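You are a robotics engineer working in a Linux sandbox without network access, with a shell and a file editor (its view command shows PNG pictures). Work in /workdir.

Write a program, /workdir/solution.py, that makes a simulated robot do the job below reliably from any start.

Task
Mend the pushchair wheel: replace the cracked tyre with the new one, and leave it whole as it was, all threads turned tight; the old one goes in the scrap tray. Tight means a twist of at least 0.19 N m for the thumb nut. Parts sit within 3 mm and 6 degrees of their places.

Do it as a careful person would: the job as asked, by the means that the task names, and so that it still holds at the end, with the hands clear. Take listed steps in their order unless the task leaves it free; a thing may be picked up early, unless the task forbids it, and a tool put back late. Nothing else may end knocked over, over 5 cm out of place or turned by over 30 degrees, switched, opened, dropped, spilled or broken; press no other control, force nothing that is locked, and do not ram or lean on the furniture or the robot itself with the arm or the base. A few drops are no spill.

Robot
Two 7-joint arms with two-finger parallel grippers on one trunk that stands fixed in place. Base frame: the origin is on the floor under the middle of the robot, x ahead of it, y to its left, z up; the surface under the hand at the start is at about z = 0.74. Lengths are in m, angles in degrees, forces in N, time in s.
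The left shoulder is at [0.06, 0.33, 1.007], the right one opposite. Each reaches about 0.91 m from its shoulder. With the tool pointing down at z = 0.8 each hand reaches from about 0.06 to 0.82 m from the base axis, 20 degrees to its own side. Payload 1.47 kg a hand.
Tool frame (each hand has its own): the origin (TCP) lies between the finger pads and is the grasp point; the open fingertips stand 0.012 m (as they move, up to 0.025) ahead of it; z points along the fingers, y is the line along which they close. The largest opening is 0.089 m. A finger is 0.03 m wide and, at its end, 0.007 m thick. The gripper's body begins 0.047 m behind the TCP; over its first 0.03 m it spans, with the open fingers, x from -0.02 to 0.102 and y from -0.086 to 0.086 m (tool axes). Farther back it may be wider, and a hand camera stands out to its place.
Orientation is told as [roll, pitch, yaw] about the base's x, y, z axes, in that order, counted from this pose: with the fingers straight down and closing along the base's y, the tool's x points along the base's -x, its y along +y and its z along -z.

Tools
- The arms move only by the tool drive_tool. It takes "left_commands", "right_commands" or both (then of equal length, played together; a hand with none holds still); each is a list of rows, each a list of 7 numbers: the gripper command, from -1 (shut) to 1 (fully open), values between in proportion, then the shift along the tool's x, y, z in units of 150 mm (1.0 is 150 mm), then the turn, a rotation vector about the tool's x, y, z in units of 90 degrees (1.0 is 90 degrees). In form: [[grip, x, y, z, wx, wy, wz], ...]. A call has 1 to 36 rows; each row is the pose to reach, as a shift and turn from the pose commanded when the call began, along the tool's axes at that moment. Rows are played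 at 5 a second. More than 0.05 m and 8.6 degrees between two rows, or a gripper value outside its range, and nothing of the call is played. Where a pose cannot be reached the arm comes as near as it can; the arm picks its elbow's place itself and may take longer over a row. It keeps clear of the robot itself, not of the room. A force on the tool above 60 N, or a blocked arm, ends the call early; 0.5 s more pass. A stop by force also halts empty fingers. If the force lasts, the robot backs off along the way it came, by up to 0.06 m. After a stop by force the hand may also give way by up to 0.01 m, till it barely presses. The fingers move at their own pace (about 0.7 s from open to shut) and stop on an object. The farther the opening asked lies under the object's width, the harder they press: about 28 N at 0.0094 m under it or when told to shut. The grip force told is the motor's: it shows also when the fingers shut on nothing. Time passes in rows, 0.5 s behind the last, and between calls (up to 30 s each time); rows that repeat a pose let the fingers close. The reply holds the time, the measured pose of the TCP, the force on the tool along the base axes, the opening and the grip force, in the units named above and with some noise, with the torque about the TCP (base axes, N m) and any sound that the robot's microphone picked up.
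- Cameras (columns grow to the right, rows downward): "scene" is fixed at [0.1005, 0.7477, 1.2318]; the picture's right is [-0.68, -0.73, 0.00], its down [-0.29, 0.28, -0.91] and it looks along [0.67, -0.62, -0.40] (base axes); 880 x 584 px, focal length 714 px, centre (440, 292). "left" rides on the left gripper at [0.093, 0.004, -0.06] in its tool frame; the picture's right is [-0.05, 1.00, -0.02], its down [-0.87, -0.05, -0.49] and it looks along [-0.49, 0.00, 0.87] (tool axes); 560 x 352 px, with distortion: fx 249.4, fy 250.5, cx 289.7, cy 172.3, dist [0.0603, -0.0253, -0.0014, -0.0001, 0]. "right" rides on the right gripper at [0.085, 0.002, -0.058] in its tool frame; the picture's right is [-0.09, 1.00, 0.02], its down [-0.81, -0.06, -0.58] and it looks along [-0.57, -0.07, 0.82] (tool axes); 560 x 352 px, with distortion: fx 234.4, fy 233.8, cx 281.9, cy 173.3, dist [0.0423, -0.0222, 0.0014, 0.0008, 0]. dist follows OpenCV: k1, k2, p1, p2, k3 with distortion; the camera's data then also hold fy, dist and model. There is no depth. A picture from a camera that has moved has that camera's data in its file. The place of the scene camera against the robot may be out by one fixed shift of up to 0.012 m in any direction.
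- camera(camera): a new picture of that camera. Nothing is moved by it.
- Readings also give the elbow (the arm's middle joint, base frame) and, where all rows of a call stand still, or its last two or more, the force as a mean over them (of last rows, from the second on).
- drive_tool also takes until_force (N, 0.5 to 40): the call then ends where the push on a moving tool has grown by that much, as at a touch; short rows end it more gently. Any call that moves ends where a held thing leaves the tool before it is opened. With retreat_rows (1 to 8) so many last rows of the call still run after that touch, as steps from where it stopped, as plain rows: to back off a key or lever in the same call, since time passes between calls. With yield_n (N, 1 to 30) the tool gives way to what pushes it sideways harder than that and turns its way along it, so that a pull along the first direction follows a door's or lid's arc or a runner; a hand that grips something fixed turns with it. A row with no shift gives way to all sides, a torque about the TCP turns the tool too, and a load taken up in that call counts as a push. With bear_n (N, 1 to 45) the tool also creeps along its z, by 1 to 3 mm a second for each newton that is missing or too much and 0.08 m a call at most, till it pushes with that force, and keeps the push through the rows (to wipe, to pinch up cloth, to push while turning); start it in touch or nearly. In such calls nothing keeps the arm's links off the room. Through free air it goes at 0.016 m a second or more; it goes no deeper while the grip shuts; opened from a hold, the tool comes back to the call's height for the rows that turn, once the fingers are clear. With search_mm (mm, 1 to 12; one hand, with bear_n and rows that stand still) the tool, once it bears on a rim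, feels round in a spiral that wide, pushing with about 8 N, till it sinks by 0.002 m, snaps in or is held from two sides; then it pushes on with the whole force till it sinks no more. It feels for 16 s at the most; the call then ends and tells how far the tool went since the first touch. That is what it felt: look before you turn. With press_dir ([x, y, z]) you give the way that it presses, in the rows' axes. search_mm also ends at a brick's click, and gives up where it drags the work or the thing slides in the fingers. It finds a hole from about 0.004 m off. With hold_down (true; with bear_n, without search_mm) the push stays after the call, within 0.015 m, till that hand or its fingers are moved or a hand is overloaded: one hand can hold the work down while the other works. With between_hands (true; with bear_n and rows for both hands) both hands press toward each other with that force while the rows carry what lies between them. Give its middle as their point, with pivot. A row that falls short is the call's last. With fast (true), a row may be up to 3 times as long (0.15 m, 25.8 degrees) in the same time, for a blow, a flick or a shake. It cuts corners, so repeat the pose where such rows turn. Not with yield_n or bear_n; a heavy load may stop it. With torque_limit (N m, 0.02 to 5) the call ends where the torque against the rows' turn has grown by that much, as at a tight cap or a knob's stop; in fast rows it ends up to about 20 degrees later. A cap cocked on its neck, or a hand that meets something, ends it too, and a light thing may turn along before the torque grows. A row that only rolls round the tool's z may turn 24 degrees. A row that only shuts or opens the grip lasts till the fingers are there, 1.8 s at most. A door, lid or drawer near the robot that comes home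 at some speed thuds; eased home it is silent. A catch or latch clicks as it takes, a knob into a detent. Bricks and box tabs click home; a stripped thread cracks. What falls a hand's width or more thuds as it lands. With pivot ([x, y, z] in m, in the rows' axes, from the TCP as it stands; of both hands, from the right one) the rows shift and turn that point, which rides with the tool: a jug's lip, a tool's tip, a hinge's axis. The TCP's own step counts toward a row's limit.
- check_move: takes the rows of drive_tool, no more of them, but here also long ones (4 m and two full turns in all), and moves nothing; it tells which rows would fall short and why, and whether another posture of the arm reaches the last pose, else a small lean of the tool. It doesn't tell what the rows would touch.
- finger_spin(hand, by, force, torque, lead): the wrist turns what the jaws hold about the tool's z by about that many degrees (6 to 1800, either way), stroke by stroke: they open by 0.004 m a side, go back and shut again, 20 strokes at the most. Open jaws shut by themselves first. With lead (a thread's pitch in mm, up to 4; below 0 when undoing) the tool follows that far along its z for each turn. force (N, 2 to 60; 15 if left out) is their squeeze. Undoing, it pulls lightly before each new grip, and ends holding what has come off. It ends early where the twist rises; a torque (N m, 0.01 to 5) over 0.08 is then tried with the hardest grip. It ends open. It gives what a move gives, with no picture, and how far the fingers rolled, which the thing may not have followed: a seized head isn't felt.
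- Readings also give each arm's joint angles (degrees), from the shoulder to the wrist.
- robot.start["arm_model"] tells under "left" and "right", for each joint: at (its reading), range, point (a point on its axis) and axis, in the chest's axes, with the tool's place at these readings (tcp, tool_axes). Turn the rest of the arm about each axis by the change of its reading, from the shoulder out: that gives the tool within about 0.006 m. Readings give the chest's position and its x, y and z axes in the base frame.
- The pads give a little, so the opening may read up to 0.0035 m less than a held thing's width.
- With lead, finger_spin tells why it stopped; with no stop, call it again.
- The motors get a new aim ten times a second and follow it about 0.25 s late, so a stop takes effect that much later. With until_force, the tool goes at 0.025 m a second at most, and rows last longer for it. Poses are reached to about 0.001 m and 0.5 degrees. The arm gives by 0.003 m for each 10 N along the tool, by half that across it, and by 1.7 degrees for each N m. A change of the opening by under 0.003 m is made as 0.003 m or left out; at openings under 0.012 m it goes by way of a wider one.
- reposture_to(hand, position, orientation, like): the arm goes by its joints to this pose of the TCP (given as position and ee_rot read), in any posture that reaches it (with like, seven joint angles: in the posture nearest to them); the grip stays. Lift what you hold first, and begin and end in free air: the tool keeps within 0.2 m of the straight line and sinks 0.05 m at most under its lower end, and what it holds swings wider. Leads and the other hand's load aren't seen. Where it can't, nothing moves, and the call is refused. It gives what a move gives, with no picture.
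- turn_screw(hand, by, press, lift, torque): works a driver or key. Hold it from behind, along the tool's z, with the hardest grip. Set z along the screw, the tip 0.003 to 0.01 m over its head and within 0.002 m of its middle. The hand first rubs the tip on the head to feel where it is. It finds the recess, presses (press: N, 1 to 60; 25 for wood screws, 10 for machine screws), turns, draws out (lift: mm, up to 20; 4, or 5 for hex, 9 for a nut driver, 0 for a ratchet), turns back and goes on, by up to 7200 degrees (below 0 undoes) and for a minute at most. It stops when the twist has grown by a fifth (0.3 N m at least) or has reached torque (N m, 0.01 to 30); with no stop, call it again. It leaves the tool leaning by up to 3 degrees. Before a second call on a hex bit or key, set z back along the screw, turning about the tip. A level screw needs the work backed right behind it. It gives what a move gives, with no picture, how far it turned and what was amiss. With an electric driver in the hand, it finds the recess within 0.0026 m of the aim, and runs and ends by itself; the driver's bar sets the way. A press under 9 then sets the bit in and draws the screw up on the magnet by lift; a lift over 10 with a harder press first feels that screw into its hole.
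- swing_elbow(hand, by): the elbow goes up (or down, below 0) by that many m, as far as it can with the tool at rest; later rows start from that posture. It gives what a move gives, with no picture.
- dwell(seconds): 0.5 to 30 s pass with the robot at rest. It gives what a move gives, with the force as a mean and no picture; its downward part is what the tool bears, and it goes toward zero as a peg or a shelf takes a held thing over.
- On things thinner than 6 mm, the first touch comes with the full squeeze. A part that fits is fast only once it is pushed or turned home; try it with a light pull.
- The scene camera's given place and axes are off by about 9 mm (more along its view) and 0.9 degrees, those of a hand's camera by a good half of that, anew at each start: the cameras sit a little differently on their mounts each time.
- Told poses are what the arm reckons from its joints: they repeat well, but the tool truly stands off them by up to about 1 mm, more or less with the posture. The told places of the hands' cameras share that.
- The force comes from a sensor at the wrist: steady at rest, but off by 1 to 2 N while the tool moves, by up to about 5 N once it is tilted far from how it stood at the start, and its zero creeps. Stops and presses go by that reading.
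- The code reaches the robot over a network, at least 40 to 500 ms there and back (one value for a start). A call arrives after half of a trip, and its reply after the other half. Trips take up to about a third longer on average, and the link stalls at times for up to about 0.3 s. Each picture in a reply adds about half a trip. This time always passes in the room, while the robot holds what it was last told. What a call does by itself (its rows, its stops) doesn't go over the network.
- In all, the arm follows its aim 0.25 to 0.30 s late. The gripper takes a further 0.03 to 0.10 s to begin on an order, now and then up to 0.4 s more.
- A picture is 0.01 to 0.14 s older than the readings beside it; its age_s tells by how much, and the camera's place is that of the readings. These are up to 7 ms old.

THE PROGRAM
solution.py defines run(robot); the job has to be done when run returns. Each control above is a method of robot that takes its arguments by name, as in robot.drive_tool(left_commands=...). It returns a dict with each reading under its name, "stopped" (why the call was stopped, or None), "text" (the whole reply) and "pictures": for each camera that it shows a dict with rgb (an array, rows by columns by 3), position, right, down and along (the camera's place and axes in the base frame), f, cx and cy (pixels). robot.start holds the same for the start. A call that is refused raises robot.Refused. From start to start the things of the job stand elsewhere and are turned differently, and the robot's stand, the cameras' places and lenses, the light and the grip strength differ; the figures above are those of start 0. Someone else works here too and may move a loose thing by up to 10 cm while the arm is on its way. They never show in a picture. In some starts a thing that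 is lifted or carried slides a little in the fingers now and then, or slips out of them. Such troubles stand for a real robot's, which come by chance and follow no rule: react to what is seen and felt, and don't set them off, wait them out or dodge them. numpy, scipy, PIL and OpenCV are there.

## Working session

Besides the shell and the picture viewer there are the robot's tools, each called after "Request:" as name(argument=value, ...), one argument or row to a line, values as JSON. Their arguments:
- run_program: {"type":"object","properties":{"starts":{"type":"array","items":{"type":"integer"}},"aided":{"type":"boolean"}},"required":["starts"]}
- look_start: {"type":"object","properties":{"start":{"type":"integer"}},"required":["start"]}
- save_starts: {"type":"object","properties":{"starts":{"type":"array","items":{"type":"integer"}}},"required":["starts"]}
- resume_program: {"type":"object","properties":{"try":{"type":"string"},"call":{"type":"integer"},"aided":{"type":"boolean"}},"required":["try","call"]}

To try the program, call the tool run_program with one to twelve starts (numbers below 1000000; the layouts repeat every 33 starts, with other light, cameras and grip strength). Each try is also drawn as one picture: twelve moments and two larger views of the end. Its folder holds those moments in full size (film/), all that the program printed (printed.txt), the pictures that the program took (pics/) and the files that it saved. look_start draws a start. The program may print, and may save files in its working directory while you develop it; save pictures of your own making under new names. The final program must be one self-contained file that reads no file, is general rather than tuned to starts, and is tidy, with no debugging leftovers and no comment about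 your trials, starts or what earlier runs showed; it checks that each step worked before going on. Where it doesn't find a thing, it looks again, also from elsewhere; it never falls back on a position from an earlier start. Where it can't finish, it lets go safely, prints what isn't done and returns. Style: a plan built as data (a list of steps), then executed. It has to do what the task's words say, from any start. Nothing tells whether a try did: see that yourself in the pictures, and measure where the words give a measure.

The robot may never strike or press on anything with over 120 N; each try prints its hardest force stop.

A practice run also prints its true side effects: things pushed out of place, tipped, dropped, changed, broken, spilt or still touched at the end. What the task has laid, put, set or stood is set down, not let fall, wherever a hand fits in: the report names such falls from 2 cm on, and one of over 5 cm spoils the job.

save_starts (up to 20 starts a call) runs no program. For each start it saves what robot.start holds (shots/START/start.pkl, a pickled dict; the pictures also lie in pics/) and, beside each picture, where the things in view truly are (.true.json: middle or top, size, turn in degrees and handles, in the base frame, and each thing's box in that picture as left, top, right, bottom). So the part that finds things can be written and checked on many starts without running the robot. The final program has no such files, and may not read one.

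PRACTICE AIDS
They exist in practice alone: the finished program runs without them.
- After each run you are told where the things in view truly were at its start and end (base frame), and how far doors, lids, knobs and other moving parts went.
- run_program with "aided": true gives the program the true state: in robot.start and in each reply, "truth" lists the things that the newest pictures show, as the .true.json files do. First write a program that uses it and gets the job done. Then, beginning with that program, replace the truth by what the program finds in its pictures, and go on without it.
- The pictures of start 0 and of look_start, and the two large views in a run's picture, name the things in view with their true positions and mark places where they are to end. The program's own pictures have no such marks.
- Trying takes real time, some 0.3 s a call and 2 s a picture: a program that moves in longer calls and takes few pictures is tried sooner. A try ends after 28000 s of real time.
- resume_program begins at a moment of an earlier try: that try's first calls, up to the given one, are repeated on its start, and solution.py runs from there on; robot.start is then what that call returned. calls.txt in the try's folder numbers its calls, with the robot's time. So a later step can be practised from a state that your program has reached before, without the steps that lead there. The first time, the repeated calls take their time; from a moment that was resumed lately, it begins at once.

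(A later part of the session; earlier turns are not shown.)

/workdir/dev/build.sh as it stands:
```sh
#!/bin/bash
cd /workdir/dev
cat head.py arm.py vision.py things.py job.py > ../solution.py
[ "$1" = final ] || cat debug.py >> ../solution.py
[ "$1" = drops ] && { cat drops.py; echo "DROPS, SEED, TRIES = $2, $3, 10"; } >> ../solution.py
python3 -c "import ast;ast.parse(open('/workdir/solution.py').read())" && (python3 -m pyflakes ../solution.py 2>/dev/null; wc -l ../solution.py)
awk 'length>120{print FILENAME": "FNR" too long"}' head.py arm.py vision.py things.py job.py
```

```bash
cd /workdir/dev; sed -n 400,770p job.py; cat debug.py
```

```text
        else:
            seen = self.spot_again(self.look(), part, before)
        if not seen.share or np.linalg.norm(seen.foot - before.foot) > 0.008:
            raise Trouble(f"the {part.name} is no longer where it was")
        self.note(part, seen)
        if self.seated(part, 0.0) and not part.offset:
            self.note(part, seen._replace(foot=self.hub + part.seat * UP))
        _, foot, axes = self.poses[part]
        place = place + foot - before.foot
        self.arm.move(place + back, place, step=0.004, until_force=4)
        if np.linalg.norm(self.arm.place - place) > 0.0035:
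            raise Trouble(f"the fingers met something on the way to the {part.name}")
        if fit_pose(self.look(), part.shape, foot, axes, [0.002] * 3 + [0] * 3).share < 0.4:
            raise Trouble(f"the {part.name} is not between the fingers")

    def pick(self, part):
        """Takes a part from where it was last seen, and lifts it."""
        arm = self.arm
        self.reach_for(part)
        in_hand = (self.poses[part].foot - arm.place) @ arm.axes
        if part is NUT and self.on_wheel(NUT):
            self.unscrew()
        else:
            arm.move(gap=0)
        if not self.gripping(part) or abs(arm.gap - part.width) > 0.005:
            raise Trouble(f"the fingers did not get hold of the {part.name}")
        in_hand[1] = np.copysign(part.offset, in_hand[1])
        self.hold = Hold(part, in_hand, arm.axes.T @ self.poses[part].axes)
        start, way = arm.aim, self.way_out(part)
        if way and arm.move(*(start + way), step=0.004, until_force=12):
            self.require_grip()
            arm.move(start, step=0.004, until_force=20)
            self.release()
            raise Trouble(f"the {part.name} caught on something")
        self.rise()
        self.check_hold()
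        self.failed_grasps.clear()

    def way_out(self, part):
        """The shifts that free a part from the wheel before it is lifted straight up."""
        _, foot, axes = self.poses[part]
        if part.offset and self.seated(part, 0.0):
            # A tyre tips in the fingers, and wedges on the inner rim unless it is eased toward its far side.
            inward = heading(bearing(foot - self.arm.aim))
            return [0.001 * inward + 0.014 * UP, 0.007 * inward + 0.026 * UP]
        if part.offset and self.on_wheel(part):
            return [0.045 * axes[:, 2]]
        if foot[2] < self.table + 0.04 and apart(foot, self.hub) < part.radius + 0.075:
            outward = (part.radius + 0.09 - apart(foot, self.hub)) * heading(bearing(foot - self.hub))
            return [0.005 * UP, 0.005 * UP + outward]
        return []

    def follow_nut(self):
        """Sets the open fingers level with the nut, wherever it stands on its thread."""
        seen = self.spot_on_axle(self.look(), NUT)
        if seen.share > SURE:
            self.poses[NUT] = seen
        self.arm.move(at_height(self.hub, self.poses[NUT].foot[2] + NUT.depth),
                      angles=[0, 0, self.arm.yaw], gap=NUT.opening, step=0.005)

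    def unscrew(self):
        for by, force in [(360, 60)] + [(1800, 40)] * 6:
            if not self.seated(NUT, NUT.proud - 0.004):
                # A nut that was let go at the very end of its thread catches there until it is turned forward.
                self.arm.spin(by=150, force=20, lead=THREAD_PITCH_MM)
            if "come off" in self.arm.spin(by=-by, force=force, lead=-THREAD_PITCH_MM):
                return
            self.follow_nut()
        raise Trouble("the thumb nut does not come off")

    def release(self):
        part = self.hold.part
        self.poses[part] = Sighting(1.0, *self.held_pose())
        self.arm.move(gap=self.arm.gap + 0.014)
        self.hold, self.arm.caution = None, 0.0
        self.rise()

    def carry(self, foot, yaw):
        """Brings the held part over a place. Returns whether its hold could be made out there."""
        place, angles = self.hand_pose(foot, yaw, righted=not self.askew())
        self.travel(at_height(place, self.travel_level), angles)
        return self.check_hold()

    def lower(self, foot, yaw):
        place, angles = self.hand_pose(foot, yaw, righted=not self.askew())
        self.arm.move(at_height(place, self.arm.aim[2]), angles=angles)
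        if self.arm.feel_down(place, 8, step=0.02):
            self.require_grip()
            self.avoid(foot)
        self.arm.move()

    def avoid(self, foot):
        if apart(foot, self.hub) > 0.05:
            self.map.clutter = np.vstack([self.map.clutter, at_height(foot, self.table + 0.03)])
        raise Trouble(f"the {self.hold.part.name} met something on its way down")

    def set_down(self, foot, watch=lambda: None):
        """Stands the held part on a free place; watch looks at that place on the way down."""
        yaw = self.roomiest_yaw(foot)
        self.carry(foot, yaw)
        watch()
        self.lower(foot + 0.04 * UP, yaw)
        watch()
        known = self.check_hold()
        place, angles = self.hand_pose(foot, yaw)
        blocked = self.arm.move(place + 0.03 * UP, angles=angles, until_force=8)
        touched = blocked or self.arm.feel_down(place - 0.025 * UP)
        self.require_grip()
        if not touched:
            raise Trouble(f"the {self.hold.part.name} did not meet the table")
        if known and self.arm.place[2] > place[2] + 0.012:
            self.avoid(foot)
        self.release()

    def park(self, *also_for):
        part = self.hold.part
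        self.set_down(self.free_spot(0.072 if self.askew(TOPPLED) else part.radius, [self.arm, *also_for], but=part))
        self.locate(part)

    def take(self, part, carrier):
        """Gets a part into this arm's hand; one out of its reach is handed over by way of the table."""
        if not self.hold:
            arm, foot = carrier if self.on_table(part) else self.main, self.poses[part].foot
            self.pick_with(arm if self.on_wheel(part) else self.arm_for(foot, arm, part.offset), part)
        if self.arm is not carrier:
            self.park(carrier)
            self.pick_with(carrier, part)

    def arm_for(self, foot, preferred, overhang):
        """An arm that comes within this overhang of a place, if possible without leaning its hand."""
        for least, arm in product((0.008, -0.055), (preferred, self.partner(preferred))):
            if arm.spare_reach(foot, self.table + TRAVEL_HEIGHT) + overhang > least:
                return arm
        raise Trouble("neither arm reaches far enough")

    def pick_with(self, arm, part):
        if arm is not self.arm:
            self.work_with(arm)
            if self.on_table(part) and not arm.mount.any():
                self.calibrate(part.shape, part.colour, part.shape, self.poses[part].foot)
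            self.locate(part)
        self.pick(part)

    def put_on(self):
        """Slides the held part over the axle, turned as it was, and feels for the way in if it catches."""
        arm, part = self.arm, self.hold.part
        seat = self.hub + (part.seat + part.proud) * UP
        yaw = self.roomiest_yaw(seat)
        if part in (RIM, SPACER, CAP):
            azimuth = arm.azimuth(self.hub)
            turn = wrap(180 - azimuth - bearing((TOOL_DOWN @ self.hold.axes)[:, 0])) - 180
            yaw = azimuth + np.clip(turn, -355, -5)
        if self.askew() or not self.carry(seat, yaw) or self.askew():
            self.park()
            raise Trouble(f"the {part.name} sat askew in the fingers")
        self.lower(self.hub + (part.entry + 0.008) * UP, yaw)
        if not self.check_hold() or self.askew():
            raise Trouble(f"the {part.name} has shifted in the fingers")
        home = self.hand_pose(seat, yaw)[0]
        arm.move(at_height(home, arm.aim[2]), angles=self.hand_pose(seat, yaw)[1])
        arm.feel_down(home - 0.005 * UP)
        self.require_grip()
        if arm.place[2] > home[2] + 0.004:
            arm.move(rest=2, bear_n=6, search_mm=5)
            self.require_grip()
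        if arm.place[2] > home[2] + 0.004:
            raise Trouble(f"the {part.name} did not slide on")
        self.release()

    # ------------------------------------------------------------ the plan's steps

    def find_wheel(self):
        def spot_wheel(view):
            return search(view, WHEEL_SHAPE, RED, level_grid(self.hub, 0.55, 0.0025, UNSURE_LEVELS), ROUGH)

        wheel = best_of(spot_wheel(View(picture)) for picture in self.robot.start["pictures"].values())
        for arm in self.arms:
            if wheel.share < SURE:
                self.begin_with(arm)
                ahead = self.hub + [-0.1, arm.shoulder[1] / 2, 0]
                wheel = next((seen for seen in map(spot_wheel, self.views_of(ahead, 0.33, 0.15))
                              if seen.share > SURE), UNSEEN)
        if wheel.share < SURE:
            raise Trouble("the wheel is not to be seen")
        self.hub = at_height(wheel.foot, TOLD_TABLE)
        self.begin_with(min(self.arms, key=lambda arm: apart(arm.shoulder, self.hub)))

    def survey(self):
        """Finds the new tyre, the tray and the bare parts of the table, and the wheel again."""
        views, wheel, tyre = [], UNSEEN, UNSEEN
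        feet = level_grid(self.hub, 0.48, 0.003, UNSURE_LEVELS)
        for view in self.views_of(self.hub - 0.18 * heading(self.arm.azimuth(self.hub)), 0.36, 0.18, -10):
            views.append(view)
            wheel = best_of([wheel, search(view, WHEEL_SHAPE, RED, feet[apart(feet, self.hub) < 0.1], ROUGH)])
            tyre = best_of([tyre, search(view, TYRE_SHAPE, BLACK, feet[apart(feet, self.hub) > 0.1], ROUGH)])
            self.spot_tray(view, self.hub, 0.5)
            if self.tray and min(wheel.share, tyre.share) > SURE:
                self.hub, self.poses[NEW_TYRE] = at_height(wheel.foot, self.table), tyre
                known = [(self.hub, 0.11), (tyre.foot, 0.1), (self.tray.foot, 0.165)]
                self.map = TableMap(views[0], self.hub, known)
                return
        raise Trouble("the wheel, the new tyre and the scrap tray are not all to be seen")

    def feel_table(self):
        spot = self.free_spot(0.02, [self.arm]) + tip_length(0) * UP
        self.travel(spot + 0.03 * UP, [0, 0, self.arm.azimuth(spot) + WORKING_TURN], gap=0)
        heights = []
        for _ in range(2):
            if not self.arm.feel_down(spot - 0.03 * UP):
                raise Trouble("the fingers did not meet the table")
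            heights.append(self.arm.place[2] - tip_length(0))
            self.arm.move(self.arm.aim + 0.008 * UP)
        if np.ptp(heights) > 0.0015:
            raise Trouble("two touches of the table disagree")
        self.hub = at_height(self.hub, np.mean(heights))
        self.poses[NEW_TYRE] = self.poses[NEW_TYRE]._replace(foot=at_height(self.poses[NEW_TYRE].foot, self.table))

    def measure_axle(self):
        self.hub, views = self.calibrate(WHEEL_SHAPE, RED, FLANGE_SHAPE, self.hub)
        self.spokes = spoke_angle(views, self.hub + RIM.seat * UP)
        for part in (CAP, NUT, SPACER, RIM, OLD_TYRE):
            self.poses[part] = Sighting(1.0, self.hub + part.seat * UP, UPRIGHT)

    def set_aside(self, part):
        if not self.hold:
            self.locate(part)
            if self.on_table(part):
                return
        self.take(part, self.main)
        self.park()
        if not self.on_table(part):
            raise Trouble(f"the {part.name} does not stand on the table")

    def scrap(self, part):
        def scrapped():
            self.locate(part)
            return self.in_tray(self.poses[part].foot, 0.065)

        def watch_tray():
            if self.spot_tray(self.look(), goal, 0.13) and apart(self.tray.foot, goal) > 0.012:
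                raise Trouble("the scrap tray is no longer where it was")

        if not self.hold:
            self.locate_tray()
            if scrapped():
                return
        self.take(part, self.arm_for(self.tray.foot, self.main, part.offset / 2))
        self.locate_tray()
        goal = at_height(self.tray.foot, self.table + TRAY_FLOOR)
        self.set_down(goal, watch_tray)
        self.locate_tray()
        if not scrapped():
            raise Trouble(f"the {part.name} does not lie in the tray")

    def mount(self, part):
        if not self.hold:
            self.work_with(self.main)
            self.locate(part)
            if self.seated(part, part.proud):
                return
        self.take(part, self.main)
        self.put_on()
        self.locate(part)
        if not self.seated(part, part.proud):
            raise Trouble(f"the {part.name} does not sit in its place")

    def tighten(self):
        arm = self.main
        self.mount(NUT)
        level = self.poses[NUT].foot[2] + NUT.depth
        self.travel(at_height(self.hub, level), [0, 0, arm.azimuth(self.hub) + WORKING_TURN], NUT.opening)
        for _ in range(8):
            stopped = arm.spin(by=1800, force=20, lead=THREAD_PITCH_MM, torque=TIGHT)
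            self.follow_nut()
            if "twist" in stopped:
                break
        if not self.seated(NUT, 0.0):
            self.set_aside(NUT)
            raise Trouble("the thumb nut did not run down to its seat")
        if "twist" not in arm.spin(by=40, force=20, lead=THREAD_PITCH_MM, torque=TIGHT):
            raise Trouble("the thumb nut does not resist a second twist")
        self.rise()

    def press_cap(self):
        arm = self.main
        self.mount(CAP)
        top = self.hub + (CAP.seat + CAP.height + tip_length(0)) * UP
        for force in (30, 44):
            if not arm.last_heard("snap"):
                self.travel(top + 0.01 * UP, [0, 0, arm.azimuth(self.hub) + WORKING_TURN], gap=0)
                if arm.feel_down(top - 0.008 * UP):
                    arm.press(force)
                self.rise()
        arm.move(gap=CAP.opening)
        self.locate(CAP)
        if not arm.last_heard("snap") or not self.seated(CAP, 0.0):
            self.set_aside(CAP)
            raise Trouble("the hub cap did not snap home")

    def withdraw(self):
        self.stand_aside(self.arm)

    # ------------------------------------------------------------ after a trouble

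    def recover(self):
        """Lifts the hand clear: with the part if that is still held and comes freely, else with open fingers."""
        if self.hold and (not self.gripping(self.hold.part)
                          or self.arm.move(at_height(self.arm.aim, self.travel_level), until_force=20)):
            self.poses[self.hold.part] = Sighting(0.0, *self.held_pose())
            self.hold = None
        if not self.hold:
            self.arm.move(gap=max(self.arm.gap + 0.012, 0.04))
            self.work_with(self.main)
        self.rise()

    def let_go(self):
        if self.hold:
            self.set_down(self.free_spot(self.hold.part.radius, [self.arm], but=self.hold.part))


# ---------------------------------------------------------------- the plan

PLAN = [
    ("find the wheel", Job.find_wheel),
    ("look over the table", Job.survey),
    ("feel the table's height", Job.feel_table),
    ("measure where the axle is", Job.measure_axle),
    ("pull the hub cap off", Job.set_aside, CAP),
    ("unscrew the thumb nut", Job.set_aside, NUT),
    ("take the spacer off", Job.set_aside, SPACER),
    ("take the outer rim off", Job.set_aside, RIM),
    ("put the cracked tyre in the scrap tray", Job.scrap, OLD_TYRE),
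    ("fit the new tyre", Job.mount, NEW_TYRE),
    ("fit the outer rim", Job.mount, RIM),
    ("fit the spacer", Job.mount, SPACER),
    ("fit the thumb nut and turn it tight", Job.tighten),
    ("fit the hub cap and press it home", Job.press_cap),
    ("take the hands clear", Job.withdraw),
]
GIVING_UP = [("put down what is held", Job.let_go), ("take the hands clear", Job.withdraw)]
TRIES = 10


def attempt(job, title, action, *arguments):
    """Runs one action. Returns whether it worked."""
    try:
        action(job, *arguments)
        return True
    except (Trouble, job.robot.Refused) as trouble:
        print(f"Trying to {title}: {trouble}")
        return False


def persist(job, step):
    for _ in range(TRIES):
        if attempt(job, *step):
            return True
        attempt(job, "lift the hand clear", Job.recover)
    return False


def run(robot):
    job = Job(robot)
    for number, step in enumerate(PLAN):
        if not persist(job, step):
            for last_step in GIVING_UP:
                persist(job, last_step)
            print("Not done:", "; ".join(title for title, *_ in PLAN[number:]))
            return
    print("The wheel is mended, and the cracked tyre lies in the scrap tray.")


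# ---------------------------------------------------------------- DEBUG (not in the final file)
from scipy.spatial import cKDTree
import pickle as _pickle, traceback as _tb, time as _time
np.set_printoptions(suppress=True, precision=1, linewidth=200)
_T = {}; _N = [0]; _J = []; _LAST = [None]; _EL = {}
_NAME = {'spacer': 'axle spacer'}
def _now(): return _J[0].arm.readings['time'] if _J else 0
def _log(*a):
    with open('log.txt', 'a') as f: print('[%4.0f]' % _now(), *a, file=f)
def _terr(part, foot, axes):
    t = _T.get(_NAME.get(part.name, part.name))
    if not t: return ''
    if foot is None: return 'true %s tilt %s' % ((t['centre'] - _J[0].hub) * 1000, t['tilt'])
    return 'err %s tilt %s yaw %s' % ((foot + part.height / 2 * axes[:, 2] - t['centre']) * 1000, t['tilt'], t['yaw'])
def _look(self):
    arm = self.arm
    r = self.robot.camera(camera=arm.side)
    for t in r.get('truth') or []: _T[t['name']] = t
    pic = r['pictures'][arm.side]
    tag = [f.name for f in _tb.extract_stack() if f.name not in ('_look', 'w', '<genexpr>', 'views_of')][-1]
    _pickle.dump({'tag': tag, 'cam': arm.side, 'pic': pic, 'place': arm.place, 'axes': arm.axes, 'gap': arm.gap, 'truth': dict(_T), 'z0': self.table,
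                  'now': [t['name'] for t in r.get('truth') or []], 'poses': {p.name: tuple(s) for p, s in self.poses.items()}, 'tray': self.tray and tuple(self.tray),
                  'hub': self.hub, 'mount': arm.mount, 'hold': self.hold and (self.hold.part.name, self.hold.foot, self.hold.axes)}, open('v%03d_%s.pkl' % (_N[0], tag), 'wb'))
    _N[0] += 1
    return View(pic, (arm.place, arm.axes, arm.gap), arm.mount)
Job.look = _look
def _after(cls, name, fn):
    old = getattr(cls, name)
    def w(self, *a, **k):
        t = _time.process_time(); r = old(self, *a, **k); _LAST[0] = _time.process_time() - t; fn(self, r, *a, **k); return r
    setattr(cls, name, w)
def _init(self, r, robot):
    _J.append(self)
    for t in robot.start.get('truth') or []: _T[t['name']] = t
_after(Job, '__init__', _init)
def _call(self, r, control, **k):
    e = self.read('elbow'); o = abs(e[1])
    if o > max(_EL.get(self.side, 0) + 0.02, 0.42): _EL[self.side] = o; _log('ELBOW', self.side, e * 100, self.read('joint angles'), self.place * 100)
    ex = [x for x in r['text'].split('\n') if x and not x.startswith(('left_', 'right_', 'time', 'chest', 'truth', 'hardest press', 'stops so far')) and 'joints allow' not in x]
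    if control == 'swing_elbow': return _log('swing')
    if control != 'drive_tool' or 'bear_n' in k or [x for x in ex if 'push on the tool' not in x and 'grew' not in x and not x.startswith('stopped in row')]:
        _log(control, [q for q in k if 'commands' not in q and control == 'drive_tool'], ex, 'p', (self.place - _J[0].hub) * 1000, 'yaw %.0f' % self.yaw, 'F', self.read('contact_force'), 'gap %.1f' % (self.gap * 1000))
_after(Arm, 'call', _call)
_after(Arm, 'feel_down', lambda s, r, low, *a, **k: _log('feel', r, 'rel', (s.place - low) * 1000, 'h %.1f' % (1000 * (s.place[2] - _J[0].table)), 'F', s.read('contact_force'), 'gap %.1f' % (s.gap * 1000)))
def _seen(name):
    def f(s, r, v, p, *a):
        p = p if isinstance(p, Part) else CAP
        _log('v%03d' % (_N[0] - 1), name, p.name, bool(r.share), '%.2f' % r.share, *(((r.foot - s.hub) * 1000, 'lean %.1f' % lean(r.axes)) if r.share else ()), _terr(p, r.foot, r.axes), '(%.0fs)' % _LAST[0] if _LAST[0] > 1.5 else '')
    _after(Job, name, f)
for _n in ('spot_standing', 'spot_again', 'spot_leaning', 'spot_lying', 'spot_on_rim', 'tell_ends'): _seen(_n)
_after(Job, 'spot_tray', lambda s, r, *a: _log('v%03d' % (_N[0] - 1), 'tray', r, *(('%.2f' % s.tray.share, (s.tray.foot - s.hub) * 1000, 'scrap' in _T and (s.tray.foot - _T['scrap']['top'])[:2] * 1000) if r else ())))
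_fp = fit_pose; _SH = []
def fit_pose(*a, **k):
    r = _fp(*a, **k); _SH.append(r.share); return r
_ch = Job.check_hold
def _check(s):
    del _SH[:]; r = _ch(s); x, y, z = TOOL_DOWN @ s.hold.axes[:, 2]
    _log('v%03d' % (_N[0] - 1), 'hold', s.hold.part.name, r, '%.2f/%.2f' % (_SH[0], max(_SH)), s.hold.foot * 1000, 'lean', np.degrees([y, np.arctan2(x, z)]), 'gap %.1f' % (s.arm.gap * 1000), _terr(s.hold.part, *s.held_pose()))
    return r
Job.check_hold = _check
_after(Job, 'reach_for', lambda s, r, p: _log('v%03d' % (_N[0] - 1), 'between', p.name, '%.2f' % _SH[-1]))
_after(Job, 'roomiest', lambda s, r, p, h: _log('roomiest', p.name, (r[0] - s.hub) * 1000, np.array(r[1]) - [0, 0, s.arm.azimuth(r[0])]))
_after(Job, 'calibrate', lambda s, r, *a: _log('cal', s.arm.side, r[0] * 1000, s.arm.mount[:3] * 1000, np.degrees(s.arm.mount[3:]), 'hub cap' in _T and (r[0] - [*_T['hub cap']['centre'][:2], _T['new tyre']['foot_top_z'][0]]) * 1000))
def _map(s, r):
    n = 101; im = np.clip(s.map.room * 3000, 0, 255).reshape(n, n); im = np.dstack([im] * 3).astype(np.uint8)
    im.reshape(-1, 3)[cKDTree(s.map.cells[:, :2]).query(s.map.clutter[:, :2])[1]] = (0, 0, 255); cv2.imwrite('map.png', cv2.resize(im[::-1, ::-1], None, fx=3, fy=3, interpolation=cv2.INTER_NEAREST))
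_after(Job, 'survey', _map)
_att = attempt
def attempt(job, title, action, *a):
    _log('==', title)
    def act(job, *a):
        try: (getattr(Job, action.__name__, action) if action.__name__ != 'w' else action)(job, *a)
        except BaseException as e:
            _log('TROUBLE', e, [f.name for f in _tb.extract_tb(e.__traceback__) if f.name not in ('w', 'act', 'move', 'play', '_play')]); raise
    return _att(job, title, act, *a)
```

```bash
cd /workdir/dev; ./build.sh; cat tr ctx lg
```

```text
1453 ../solution.py
#!/bin/bash
for d in /workdir/runs/$1_*; do echo -n "-- ${d##*start}:"; grep TROUBLE $d/log.txt | grep -v purpose | sed 's/.*TROUBLE //; s/\[.*//; s/the //g; s/arm did not arrive: //; s/stopped in row [0-9]* ([a-z]* hand)//' | cut -c1-50 | uniq -c | head -${2:-12} | tr '\n' ';' | sed 's/  */ /g'; echo; done
#!/bin/bash
# ctx run pattern before after [width]
grep -m1 -B$3 -A$4 "$2" /workdir/runs/$1/log.txt | sed 's/array//g; s/  */ /g; s/; the commanded pose is now the measured one//; s/ (the readings are from after the stop)//; s/approached as far as the arm can: //' | grep -v '\] swing\|lift the hand' | cut -c1-${5:-190}
#!/bin/bash
# lg run pattern lines [width]
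sed -n "/$2/,\$p" /workdir/runs/$1/log.txt | head -${3:-20} | sed 's/array//g; s/  */ /g; s/; the commanded pose is now the measured one//' | cut -c1-${4:-210}
```

Request:
run_program(
  starts=[9,23,15,29,30,31,32,3],
  aided=true,
)

```text
start 9: the program ran to its end; ended at 1004 s after 343 calls; force stops 0; side effects: none; picture: runs/022_start9/film.png
truly, at the start (base frame, m): new tyre middle [0.597, 0.356, 0.752], turned -148.0 degrees; outer rim middle [0.622, 0.228, 0.813], turned -85.0 degrees; hub cap middle [0.622, 0.228, 0.85], turned -85.0 degrees; cracked tyre middle [0.622, 0.228, 0.796], turned -85.0 degrees; scrap top [0.688, -0.066, 0.741], turned -98.0 degrees
truly, at the end (base frame, m): new tyre middle [0.621, 0.228, 0.796], turned -130.0 degrees; outer rim middle [0.622, 0.227, 0.813], turned -87.0 degrees; hub cap middle [0.622, 0.228, 0.85], turned -86.0 degrees; cracked tyre middle [0.688, -0.067, 0.756], turned 40.0 degrees; scrap top [0.688, -0.066, 0.741], turned -98.0 degrees
Trying to take the spacer off: the left arm did not arrive: stopped in row 7 (left hand): the held thing left the tool; the commanded pose is now the measured one
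The wheel is mended, and the cracked tyre lies in the scrap tray.

start 23: the program ran to its end; ended at 880 s after 308 calls; force stops 0; side effects: none; picture: runs/022_start23/film.png
truly, at the start (base frame, m): new tyre middle [0.417, 0.393, 0.763], turned 149.0 degrees; outer rim middle [0.61, 0.267, 0.824], turned -82.0 degrees; hub cap middle [0.61, 0.267, 0.861], turned -82.0 degrees; cracked tyre middle [0.61, 0.267, 0.807], turned -82.0 degrees; scrap top [0.736, 0.001, 0.752], turned -52.0 degrees
truly, at the end (base frame, m): new tyre middle [0.611, 0.267, 0.807], turned 134.0 degrees; outer rim middle [0.61, 0.267, 0.824], turned -82.0 degrees; hub cap middle [0.61, 0.267, 0.861], turned -81.0 degrees; cracked tyre middle [0.738, 0.0, 0.767], turned -123.0 degrees; scrap top [0.736, 0.001, 0.752], turned -52.0 degrees
The wheel is mended, and the cracked tyre lies in the scrap tray.

start 15: the program ran to its end; ended at 959 s after 302 calls; force stops 0; side effects: none; picture: runs/022_start15/film.png
truly, at the start (base frame, m): new tyre middle [0.592, 0.326, 0.762], turned -85.0 degrees; outer rim middle [0.644, 0.146, 0.823], turned -85.0 degrees; hub cap middle [0.644, 0.146, 0.86], turned -85.0 degrees; cracked tyre middle [0.644, 0.146, 0.806], turned -85.0 degrees; scrap top [0.636, -0.054, 0.751], turned -111.0 degrees; scrap tray middle [0.636, -0.054, 0.761], turned -111.0 degrees
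truly, at the end (base frame, m): new tyre middle [0.644, 0.147, 0.806], turned -51.0 degrees; outer rim middle [0.644, 0.146, 0.823], turned -85.0 degrees; hub cap middle [0.644, 0.146, 0.86], turned -86.0 degrees; cracked tyre middle [0.636, -0.052, 0.766], turned -81.0 degrees; scrap top [0.636, -0.054, 0.751], turned -111.0 degrees
The wheel is mended, and the cracked tyre lies in the scrap tray.

start 29: the program ran to its end; ended at 930 s after 304 calls; force stops 0; side effects: none; picture: runs/022_start29/film.png
truly, at the start (base frame, m): new tyre middle [0.624, -0.414, 0.754], turned -41.0 degrees; outer rim middle [0.616, -0.144, 0.815], turned -87.0 degrees; hub cap middle [0.616, -0.144, 0.852], turned -87.0 degrees; cracked tyre middle [0.616, -0.144, 0.798], turned -87.0 degrees; scrap top [0.578, 0.06, 0.743], turned -107.0 degrees; scrap tray middle [0.578, 0.06, 0.753], turned -107.0 degrees
truly, at the end (base frame, m): new tyre middle [0.616, -0.143, 0.798], turned -17.0 degrees; outer rim middle [0.616, -0.144, 0.815], turned -90.0 degrees; hub cap middle [0.616, -0.144, 0.852], turned -87.0 degrees; cracked tyre middle [0.578, 0.06, 0.758], turned -99.0 degrees; scrap top [0.578, 0.06, 0.743], turned -107.0 degrees
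The wheel is mended, and the cracked tyre lies in the scrap tray.

start 30: the program ran to its end; ended at 996 s after 312 calls; force stops 0; side effects: none; picture: runs/022_start30/film.png
truly, at the start (base frame, m): new tyre middle [0.642, -0.486, 0.763], turned -96.0 degrees; outer rim middle [0.679, -0.168, 0.824], turned -96.0 degrees; hub cap middle [0.679, -0.168, 0.861], turned -96.0 degrees; cracked tyre middle [0.679, -0.168, 0.807], turned -96.0 degrees; scrap top [0.663, 0.004, 0.752], turned -65.0 degrees
truly, at the end (base frame, m): new tyre middle [0.678, -0.169, 0.807], turned -67.0 degrees; outer rim middle [0.679, -0.169, 0.824], turned -97.0 degrees; hub cap middle [0.679, -0.168, 0.861], turned -92.0 degrees; cracked tyre middle [0.662, 0.004, 0.767], turned -79.0 degrees; scrap top [0.663, 0.004, 0.752], turned -65.0 degrees
Trying to put the cracked tyre in the scrap tray: the scrap tray is no longer where it was
The wheel is mended, and the cracked tyre lies in the scrap tray.

start 31: the program ran to its end; ended at 922 s after 314 calls; force stops 0; side effects: none; picture: runs/022_start31/film.png
truly, at the start (base frame, m): new tyre middle [0.535, 0.273, 0.764], turned 131.0 degrees; outer rim middle [0.63, 0.131, 0.825], turned -90.0 degrees; hub cap middle [0.63, 0.131, 0.862], turned -90.0 degrees; cracked tyre middle [0.63, 0.131, 0.808], turned -90.0 degrees; scrap top [0.584, -0.053, 0.753], turned -101.0 degrees; scrap tray middle [0.584, -0.053, 0.763], turned -101.0 degrees
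truly, at the end (base frame, m): new tyre middle [0.63, 0.131, 0.808], turned 171.0 degrees; outer rim middle [0.63, 0.131, 0.825], turned -99.0 degrees; hub cap middle [0.63, 0.131, 0.862], turned -90.0 degrees; cracked tyre middle [0.585, -0.058, 0.768], turned -147.0 degrees; scrap top [0.584, -0.053, 0.753], turned -101.0 degrees
Trying to fit the outer rim: the outer rim is no longer where it was
The wheel is mended, and the cracked tyre lies in the scrap tray.

start 32: the program ran to its end; ended at 1133 s after 360 calls; force stops 1, the hardest at 60 N; side effects: none; picture: runs/022_start32/film.png
truly, at the start (base frame, m): new tyre middle [0.658, 0.445, 0.75], turned 48.0 degrees; outer rim middle [0.676, 0.166, 0.811], turned -85.0 degrees; hub cap middle [0.676, 0.166, 0.848], turned -85.0 degrees; cracked tyre middle [0.676, 0.166, 0.794], turned -85.0 degrees; scrap top [0.738, -0.103, 0.739], turned -85.0 degrees
truly, at the end (base frame, m): new tyre middle [0.676, 0.166, 0.794], turned 20.0 degrees; outer rim middle [0.676, 0.166, 0.811], turned -85.0 degrees; hub cap middle [0.676, 0.166, 0.848], turned -88.0 degrees; cracked tyre middle [0.739, -0.1, 0.754], turned 52.0 degrees; scrap top [0.738, -0.103, 0.739], turned -85.0 degrees
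Trying to fit the thumb nut and turn it tight: the left arm did not arrive: stopped in row 9 (left hand): the held thing left the tool; the commanded pose is now the measured one
The wheel is mended, and the cracked tyre lies in the scrap tray.

start 3: the program ran to its end; ended at 1005 s after 328 calls; force stops 0; side effects: none; picture: runs/022_start3/film.png
truly, at the start (base frame, m): inner rim middle [0.646, 0.207, 0.786], turned -78.0 degrees; new tyre middle [0.699, -0.06, 0.752], turned 0.0 degrees; outer rim middle [0.646, 0.207, 0.813], turned -78.0 degrees; hub cap middle [0.646, 0.207, 0.85], turned -78.0 degrees; cracked tyre middle [0.646, 0.207, 0.796], turned -78.0 degrees; scrap top [0.609, 0.429, 0.741], turned -92.0 degrees; scrap tray middle [0.609, 0.429, 0.751], turned -92.0 degrees
truly, at the end (base frame, m): inner rim middle [0.646, 0.207, 0.786], turned -79.0 degrees; new tyre middle [0.645, 0.207, 0.796], turned 29.0 degrees; outer rim middle [0.646, 0.207, 0.813], turned -79.0 degrees; hub cap middle [0.646, 0.207, 0.85], turned -79.0 degrees; cracked tyre middle [0.609, 0.429, 0.756], turned -57.0 degrees
Trying to take the spacer off: the left arm did not arrive: stopped in row 7 (left hand): the held thing left the tool; the commanded pose is now the measured one
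The wheel is mended, and the cracked tyre lies in the scrap tray.
```

```bash
cd /workdir/dev; cp -r bak2 /tmp/bak2; mkdir -p bak3; cp head.py arm.py vision.py things.py job.py debug.py bak3/; grep -n "force\|Force" ../runs/022_start32/log.txt | cut -c1-260 | head; ./ctx 022_start32 TROUBLE 8 40 220
```

```text
184:[1120] drive_tool ['bear_n'] ['heard: snap', 'stopped in row 7 (left hand): the force on the tool passed its limit at 60 N (the readings are from after the stop); the commanded pose is now the measured one'] p [  4.4  -0.2 156.5] yaw -75 F [ 0.9 -0.4 -0.9]
[ 799] feel True rel [ 0.4 -0.4 4.4] h 119.1 F [ 0.2 -0.4 -0.7] gap 21.6
[ 804] v083 spot_standing spacer True 0.64 [ 0.2 0. 92.8] lean 0.1 err [-0.5 -0.3 0.5] tilt 0 yaw -86.0 
[ 804] == fit the thumb nut and turn it tight
[ 807] v084 spot_standing thumb nut True 0.99 [-133.2 88.6 -0. ] lean 0.0 err [ 0.1 0.3 -0.4] tilt 0 yaw 88.0 
[ 807] roomiest thumb nut [-133.2 88.6 27. ] [ 0. 0. -60.]
[ 817] feel False rel [ 0.8 0.2 -0.2] h 47.9 F [ 0. -0.8 -1.2] gap 44.4
[ 818] v085 spot_standing thumb nut True 0.98 [-133. 88.8 -0.1] lean 0.0 err [ 0.3 0.5 -0.4] tilt 0 yaw 88.0 
[ 822] v086 between thumb nut 0.99
[ 826] TROUBLE the left arm did not arrive: stopped in row 9 (left hand): the held thing left the tool ['tighten', 'mount', 'take', 'pick_with', 'pick', 'rise']
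[ 830] == fit the thumb nut and turn it tight
[ 832] v087 spot_standing thumb nut True 0.99 [-123. 92.6 -0. ] lean 0.0 err [ 0.3 0.3 -0.4] tilt 0 yaw 101.0 
[ 835] v088 spot_again thumb nut True 0.96 [-123.1 92.3 -0.2] lean 0.2 err [ 0.2 -0. -0.5] tilt 0 yaw 101.0 
[ 835] roomiest thumb nut [-123. 92.6 27. ] [ 0. 0. -40.]
[ 845] feel False rel [ 0.4 0.4 -0.1] h 48.0 F [ 0.2 -0.8 -1. ] gap 44.9
[ 847] v089 spot_standing thumb nut True 0.98 [-123.3 92.6 -0. ] lean 0.0 err [-0. 0.3 -0.4] tilt 0 yaw 101.0 
[ 850] v090 between thumb nut 0.98
[ 857] v091 hold thumb nut True 0.99/0.99 [ 0.2 -0.2 26.9] lean [-0.3 0.5] gap 28.7 err [-0.1 0.5 -0.6] tilt 0 yaw 101.0
[ 857] roomiest thumb nut [ 0.3 0.1 137.9] [ -0.3 -0.5 -60. ]
[ 860] v092 hold thumb nut True 0.99/0.99 [ 0.2 -0.1 27.6] lean [-0.2 0.4] gap 28.7 err [ 0.6 -0.3 -0.5] tilt 1 yaw 75.0
[ 865] feel False rel [ 0.3 0. -0.6] h 159.1 F [ 0.4 -0.1 -1.6] gap 28.7
[ 866] v093 hold thumb nut True 1.00/1.00 [ 0.2 -0.1 27.1] lean [-0.2 0.3] gap 28.7 err [-0.2 -0.2 0. ] tilt 0 yaw 75.0
[ 872] feel True rel [ 0.1 -0.4 5. ] h 138.1 F [ 0.1 -0.6 -0.7] gap 28.7
[ 877] v094 spot_standing thumb nut True 0.85 [ 0.2 0. 111.9] lean 0.2 err [ 0.5 -0.3 0.6] tilt 0 yaw 76.0 
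[ 944] finger_spin [] ['fingers rolled: 1200.0', 'strokes: 7'] p [ 0.2 -0.4 133.7] yaw -75 F [ 0.6 -0.2 -1. ] gap 43.2
[1008] finger_spin [] ['fingers rolled: 890.0', 'strokes: 6'] p [ 0.2 -0.4 129.9] yaw -376 F [ 0.6 -0.4 -1.3] gap 42.0
[1034] finger_spin [] ['fingers rolled: 84.0', 'strokes: 3', 'stopped: the twist at the wrist rose to the torque asked for'] p [ -0.1 -0.9 128.8] yaw -366 F [ 0.6 -0.1 -1.4] gap 42.0
[1048] finger_spin [] ['fingers rolled: 0.0', 'strokes: 2', 'stopped: the twist at the wrist rose to the torque asked for'] p [ 0.6 0.5 128.7] yaw -292 F [ 0.7 -0.6 -0.9] gap 42.0
[1049] == fit the hub cap and press it home
[1057] v098 spot_standing hub cap True 0.92 [-142.8 -70.7 -0.1] lean 0.0 err [ 0.5 -0. -0.4] tilt 0 yaw 60.0 
[1057] v098 tell_ends hub cap True 0.92 [-142.8 -70.7 -0.1] lean 0.0 err [ 0.5 -0. -0.4] tilt 0 yaw 60.0 
[1057] roomiest hub cap [-142.8 -70.7 27.9] [ -0. 0. -260.]
[1072] feel False rel [ 0.8 0.3 -0.4] h 67.3 F [ 0.4 -0.5 -1. ] gap 60.0
[1074] v099 spot_standing hub cap True 0.86 [-143. -70.5 -0.1] lean 0.0 err [ 0.3 0.2 -0.4] tilt 0 yaw 60.0 
[1078] v100 between hub cap 0.86
[1085] v101 hold hub cap True 0.85/0.85 [ 1.1 -0. 27. ] lean [ 0.1 -0.6] gap 39.3 err [ 0.2 -1.5 1.1] tilt 0 yaw 60.0
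[1085] roomiest hub cap [ 0.3 -1.3 124. ] [ 0.1 0.6 -59.9]
[1094] v102 hold hub cap True 0.85/0.85 [ 1.4 -0.1 26.5] lean [-0.1 -0.6] gap 39.3 err [0.2 1. 1. ] tilt 1 yaw -89.0
[1098] feel False rel [ 0. -0.3 -0.3] h 158.2 F [ 0.9 -0.7 -1.5] gap 39.3
[1100] v103 hold hub cap True 0.92/0.92 [ 1.5 -0. 26.2] lean [ 0.2 -0.6] gap 39.3 err [-0.6 1.8 1.9] tilt 1 yaw -88.0
[1107] feel True rel [0.1 0.5 5.9] h 124.1 F [ 0.4 0.1 -0.8] gap 39.3
[1112] v104 spot_standing hub cap True 0.93 [ 0.1 -0.3 96.3] lean 0.2 err [ 0.4 0.3 -0. ] tilt 0 yaw -87.0 
[1118] feel True rel [ 0.7 -0.8 9.5] h 157.3 F [ 0.7 -0.2 -0.4] gap 0.0
[1120] drive_tool ['bear_n'] ['heard: snap', 'stopped in row 7 (left hand): the force on the tool passed its limit at 60 N'] p [ 4.4 -0.2 156.5] yaw -75 F [ 0.9 -0.4 -0.9] gap 0.0
[1123] drive_tool ['bear_n'] [] p [ 4.7 -0.2 156.4] yaw -75 F [-0.1 -0.4 1.1] gap 0.0
[1128] v105 spot_standing hub cap True 0.93 [-0. -0.3 94.9] lean 0.1 err [ 0.3 -0.6 -0.4] tilt 0 yaw -88.0 
[1128] == take the hands clear
```

```bash
cd /workdir/dev; grep -n "outer rim" ../runs/022_start31/log.txt | sed 's/array//g; s/  */ /g' | cut -c1-220; ls ../runs/022_start31 | grep -v pkl
```

```text
58:[ 434] == take the outer rim off
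59:[ 436] v032 spot_standing outer rim True 0.88 [ 0.1 0. 60.3] lean 0.4 err [-0.5 -0.6 -0.1] tilt 0 yaw -90.0 
60:[ 436] roomiest outer rim [ 0.1 0. 108.8] [ 0. 0. -60.]
62:[ 442] v033 spot_standing outer rim True 0.64 [ 0.2 0.1 60. ] lean 0.4 err [-0.4 -0.5 -0.4] tilt 0 yaw -90.0 
63:[ 445] v034 between outer rim 0.53
64:[ 448] v035 hold outer rim True 0.70/0.70 [ 0.2 0.1 48.6] lean [ 0.1 -0.5] gap 27.6 err [-0.1 -0.6 -0.9] tilt 0 yaw -90.0
65:[ 448] roomiest outer rim [ 15.6 290.3 48.6] [ 0.1 0.5 -59.9]
66:[ 452] v036 hold outer rim True 0.68/0.68 [ 0.1 0. 48.6] lean [ 0. -0.5] gap 27.6 err [-0. -0.8 -1. ] tilt 1 yaw -62.0
68:[ 459] v037 hold outer rim True 0.75/0.75 [-0.1 -0.1 48.5] lean [ 0.1 -0.5] gap 27.6 err [ 0.6 -0.9 -1.2] tilt 0 yaw -62.0
70:[ 470] v038 spot_standing outer rim True 0.93 [ 16.3 290.1 0.1] lean 0.0 err [ 0.7 -1.6 -0.3] tilt 0 yaw -62.0 
103:[ 561] == fit the outer rim
104:[ 564] v058 spot_standing outer rim True 0.84 [ 16.3 289.7 0.2] lean 0.0 err [ 0.7 -2. -0.3] tilt 0 yaw -62.0 
105:[ 564] roomiest outer rim [ 16.3 289.7 48.7] [ 0. 0. -60.]
107:[ 572] v059 spot_standing outer rim False 0.00 true [102.5 329.7 16.5] tilt 0 
108:[ 572] TROUBLE the outer rim is no longer where it was ['mount', 'take', 'pick_with', 'pick', 'reach_for']
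110:[ 575] == fit the outer rim
111:[ 577] v060 spot_standing outer rim True 0.84 [102.1 329.5 0.2] lean 0.0 err [-0.4 -0.2 -0.3] tilt 0 yaw -60.0 
112:[ 580] v061 spot_again outer rim True 0.89 [102.2 329.4 1. ] lean 0.9 err [-0.6 -0.1 0.6] tilt 0 yaw -60.0 
113:[ 580] roomiest outer rim [102.1 329.5 48.7] [ 0. 0. -60.]
116:[ 590] v062 spot_standing outer rim True 0.76 [102.3 328.7 -0.1] lean 0.0 err [-0.3 -0.9 -0.6] tilt 0 yaw -60.0 
117:[ 593] v063 between outer rim 0.78
118:[ 597] v064 hold outer rim True 0.72/0.76 [-0.6 -0.1 48.2] lean [-0.2 -0.5] gap 27.2 err [ 0. -1.5 -1.2] tilt 0 yaw -63.0
119:[ 597] roomiest outer rim [ 0.2 0.2 108.2] [ -0.2 0.5 -60. ]
120:[ 602] v065 hold outer rim True 0.74/0.74 [-0.5 -0.3 48.6] lean [ 0.1 -0.6] gap 27.2 err [-0.5 -1.5 -1.3] tilt 0 yaw -94.0
122:[ 605] v066 hold outer rim True 0.71/0.71 [-0.4 -0.2 49. ] lean [ 0.1 -0.5] gap 27.2 err [-0.4 -1.3 -0.7] tilt 0 yaw -94.0
124:[ 620] v067 spot_standing outer rim True 0.94 [ 0.2 -0. 60.9] lean 0.3 err [-0.4 -0.6 0.4] tilt 0 yaw -99.0 
calls.txt
film
film.png
log.txt
map.png
pics
printed.txt
solution.py
```

```bash
cd /workdir/dev; sed -n 118,135p ../runs/022_start31/log.txt | sed 's/array//g; s/  */ /g' | cut -c1-220; grep -h "bear_n" ../runs/0{19,22}_*/log.txt | sed 's/array//g; s/  */ /g' | cut -c1-250
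```

```text
[ 597] v064 hold outer rim True 0.72/0.76 [-0.6 -0.1 48.2] lean [-0.2 -0.5] gap 27.2 err [ 0. -1.5 -1.2] tilt 0 yaw -63.0
[ 597] roomiest outer rim [ 0.2 0.2 108.2] [ -0.2 0.5 -60. ]
[ 602] v065 hold outer rim True 0.74/0.74 [-0.5 -0.3 48.6] lean [ 0.1 -0.6] gap 27.2 err [-0.5 -1.5 -1.3] tilt 0 yaw -94.0
[ 604] feel False rel [ 0.1 0.3 -0.3] h 180.4 F [-0.4 -0.1 -0.1] gap 27.2
[ 605] v066 hold outer rim True 0.71/0.71 [-0.4 -0.2 49. ] lean [ 0.1 -0.5] gap 27.2 err [-0.4 -1.3 -0.7] tilt 0 yaw -94.0
[ 616] feel True rel [ 0.4 -0.3 4.7] h 108.7 F [-0.1 -0.1 1. ] gap 26.5
[ 620] v067 spot_standing outer rim True 0.94 [ 0.2 -0. 60.9] lean 0.3 err [-0.4 -0.6 0.4] tilt 0 yaw -99.0 
[ 620] == fit the spacer
[ 622] v068 spot_standing spacer True 0.90 [ 45.7 151.7 -0. ] lean 0.0 err [ 0.2 -1. -0.5] tilt 0 yaw -75.0 
[ 622] roomiest spacer [ 45.7 151.7 27.5] [ 0. 0. -60.]
[ 631] feel False rel [ 0.3 -0.4 -0.6] h 43.9 F [-0.4 0.1 0.7] gap 40.7
[ 632] v069 spot_standing spacer True 0.96 [ 45.8 152. 0. ] lean 0.0 err [ 0.3 -0.6 -0.4] tilt 0 yaw -75.0 
[ 634] v070 between spacer 0.99
[ 639] v071 hold spacer True 0.95/0.95 [-0.1 -0. 27.7] lean [-0. -0.1] gap 21.6 err [ 0.5 -1.8 -1.3] tilt 0 yaw -76.0
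[ 639] roomiest spacer [ 0. 0. 119.7] [ -0. 0.1 -60. ]
[ 642] v072 hold spacer True 0.93/0.93 [-0.2 -0.2 27.9] lean [-0.2 -0.3] gap 21.6 err [-0.1 -1.2 -1.8] tilt 0 yaw -90.0
[ 645] feel False rel [ 0.3 -0.7 -0.6] h 159.4 F [-0.1 0.2 0.4] gap 21.6
[ 646] v073 hold spacer True 0.96/0.96 [-0.4 -0.3 28.2] lean [-0.3 -0.7] gap 21.6 err [-0.3 -1.5 -2. ] tilt 0 yaw -90.0
[ 826] drive_tool ['bear_n'] ['heard: snap'] p [ 2.5 1. 156.1] yaw -66 F [-11.5 2.1 30.1] gap 0.0
[ 828] drive_tool ['bear_n'] [] p [ 0. 0.3 155.9] yaw -66 F [0.1 0.4 2.3] gap 0.0
[ 464] drive_tool ['bear_n', 'search_mm'] ['the left tool went since the first touch: [0.0005, -0.0001, 0.0]', 'stopped in row 3 (left hand): it sank and bears again, or is held from two sides; the commanded pose is now the measured one'] p [ 0.2 0.2
[ 724] drive_tool ['bear_n'] ['heard: snap'] p [ 1.6 0.5 155.8] yaw -55 F [-13.3 0.7 30. ] gap 0.0
[ 726] drive_tool ['bear_n'] [] p [ -0.1 -0.4 155.8] yaw -55 F [-0.3 0.6 0.6] gap 0.0
[ 578] drive_tool ['bear_n', 'search_mm'] ['the left tool went since the first touch: [-0.0011, -0.0001, 0.0001]', 'stopped in row 3 (left hand): it sank and bears again, or is held from two sides; the commanded pose is now the measured one'] p [ -0.
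[ 822] drive_tool ['bear_n'] ['heard: snap'] p [ 0.7 -0.2 156.1] yaw -80 F [-13.4 5.7 29.3] gap 0.0
[ 825] drive_tool ['bear_n'] [] p [ -0.2 -0.6 156.7] yaw -80 F [0.2 0.8 1. ] gap 0.0
[ 883] drive_tool ['bear_n'] [] p [ 0.8 1. 155.6] yaw -44 F [-15.3 -4.1 30.6] gap 0.0
[ 886] drive_tool ['bear_n'] [] p [ -0.1 0.4 155.9] yaw -44 F [-0.1 0.4 2.3] gap 0.0
[ 855] drive_tool ['bear_n'] ['heard: snap'] p [ 2.1 -0.6 156. ] yaw -72 F [-11. 3.1 30.2] gap 0.0
[ 858] drive_tool ['bear_n'] [] p [ -0.2 0.1 156. ] yaw -72 F [-0.6 0.4 0.9] gap 0.0
[ 593] drive_tool ['bear_n', 'search_mm'] ['the right tool went since the first touch: [-0.0004, 0.0, -0.0001]'] p [ 0.1 -0.4 109.2] yaw -37 F [ 7.5 -0.6 1.2] gap 27.9
[ 640] drive_tool ['bear_n', 'search_mm'] ['the right tool went since the first touch: [-0.0008, -0.0005, 0.0001]', 'stopped in row 3 (right hand): it sank and bears again, or is held from two sides; the commanded pose is now the measured one'] p [ -
[ 881] drive_tool ['bear_n'] ['heard: snap'] p [ 1.7 1.2 156. ] yaw -38 F [-10.8 -5.3 30. ] gap 0.0
[ 884] drive_tool ['bear_n'] [] p [ 0.4 -0.1 156. ] yaw -38 F [ 0.3 -0.9 0.7] gap 0.0
[ 947] drive_tool ['bear_n'] ['heard: snap'] p [ 1.5 0.1 155.9] yaw -78 F [-12.5 4.5 30. ] gap 0.0
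[ 950] drive_tool ['bear_n'] [] p [ 0.5 0.2 156.3] yaw -78 F [-0.6 0.6 0.9] gap 0.0
[ 869] drive_tool ['bear_n'] ['heard: snap'] p [ 1.7 -0.1 156.1] yaw -66 F [-13.1 2.5 30.1] gap 0.0
[ 872] drive_tool ['bear_n'] [] p [ 0.1 0.1 156.2] yaw -66 F [0.4 0.1 0.2] gap 0.0
[ 656] drive_tool ['bear_n', 'search_mm'] ['the right tool went since the first touch: [-0.0006, -0.0005, 0.0]', 'stopped in row 3 (right hand): it sank and bears again, or is held from two sides; the commanded pose is now the measured one'] p [ -0.5
[ 919] drive_tool ['bear_n'] ['heard: snap'] p [ 0.7 0.1 155.4] yaw -42 F [-13.8 -5.1 31.2] gap 0.0
[ 922] drive_tool ['bear_n'] [] p [ 0.2 -0.3 155.5] yaw -41 F [0.3 0.1 2.1] gap 0.0
[ 996] drive_tool ['bear_n'] ['heard: snap'] p [ 1.6 -0.3 155.9] yaw -72 F [-12.2 3.4 30. ] gap 0.0
[ 998] drive_tool ['bear_n'] [] p [ 0.2 -0.7 156.1] yaw -72 F [0.2 0.2 2. ] gap 0.0
[ 984] drive_tool ['bear_n'] ['heard: snap'] p [ 1.5 0.7 156. ] yaw -45 F [-13. -3.1 30.3] gap 0.0
[ 986] drive_tool ['bear_n'] [] p [ 0.7 -0.3 157.1] yaw -45 F [0.2 0. 0.9] gap 0.0
[ 912] drive_tool ['bear_n'] ['heard: snap'] p [ 1.3 -0.4 155.7] yaw -79 F [-11.5 5. 30.2] gap 0.0
[ 914] drive_tool ['bear_n'] [] p [ 0.3 -0.5 156.6] yaw -79 F [0.4 0.1 1.1] gap 0.0
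[1120] drive_tool ['bear_n'] ['heard: snap', 'stopped in row 7 (left hand): the force on the tool passed its limit at 60 N (the readings are from after the stop); the commanded pose is now the measured one'] p [ 4.4 -0.2 156.5] yaw -75 F [ 0.9 -0.4 -
[1123] drive_tool ['bear_n'] [] p [ 4.7 -0.2 156.4] yaw -75 F [-0.1 -0.4 1.1] gap 0.0
[ 633] drive_tool ['bear_n', 'search_mm'] ['the left tool went since the first touch: [0.0021, 0.0036, -0.0088]', 'stopped in row 3 (left hand): it sank and bears again, or is held from two sides; the commanded pose is now the measured one'] p [37.5 
[ 993] drive_tool ['bear_n'] ['heard: snap'] p [ 3.1 -0.1 156.1] yaw -70 F [-9.9 2.8 30.1] gap 0.0
[ 995] drive_tool ['bear_n'] [] p [ 0.3 -0. 156.2] yaw -70 F [-0.9 0.3 0.3] gap 0.0
```

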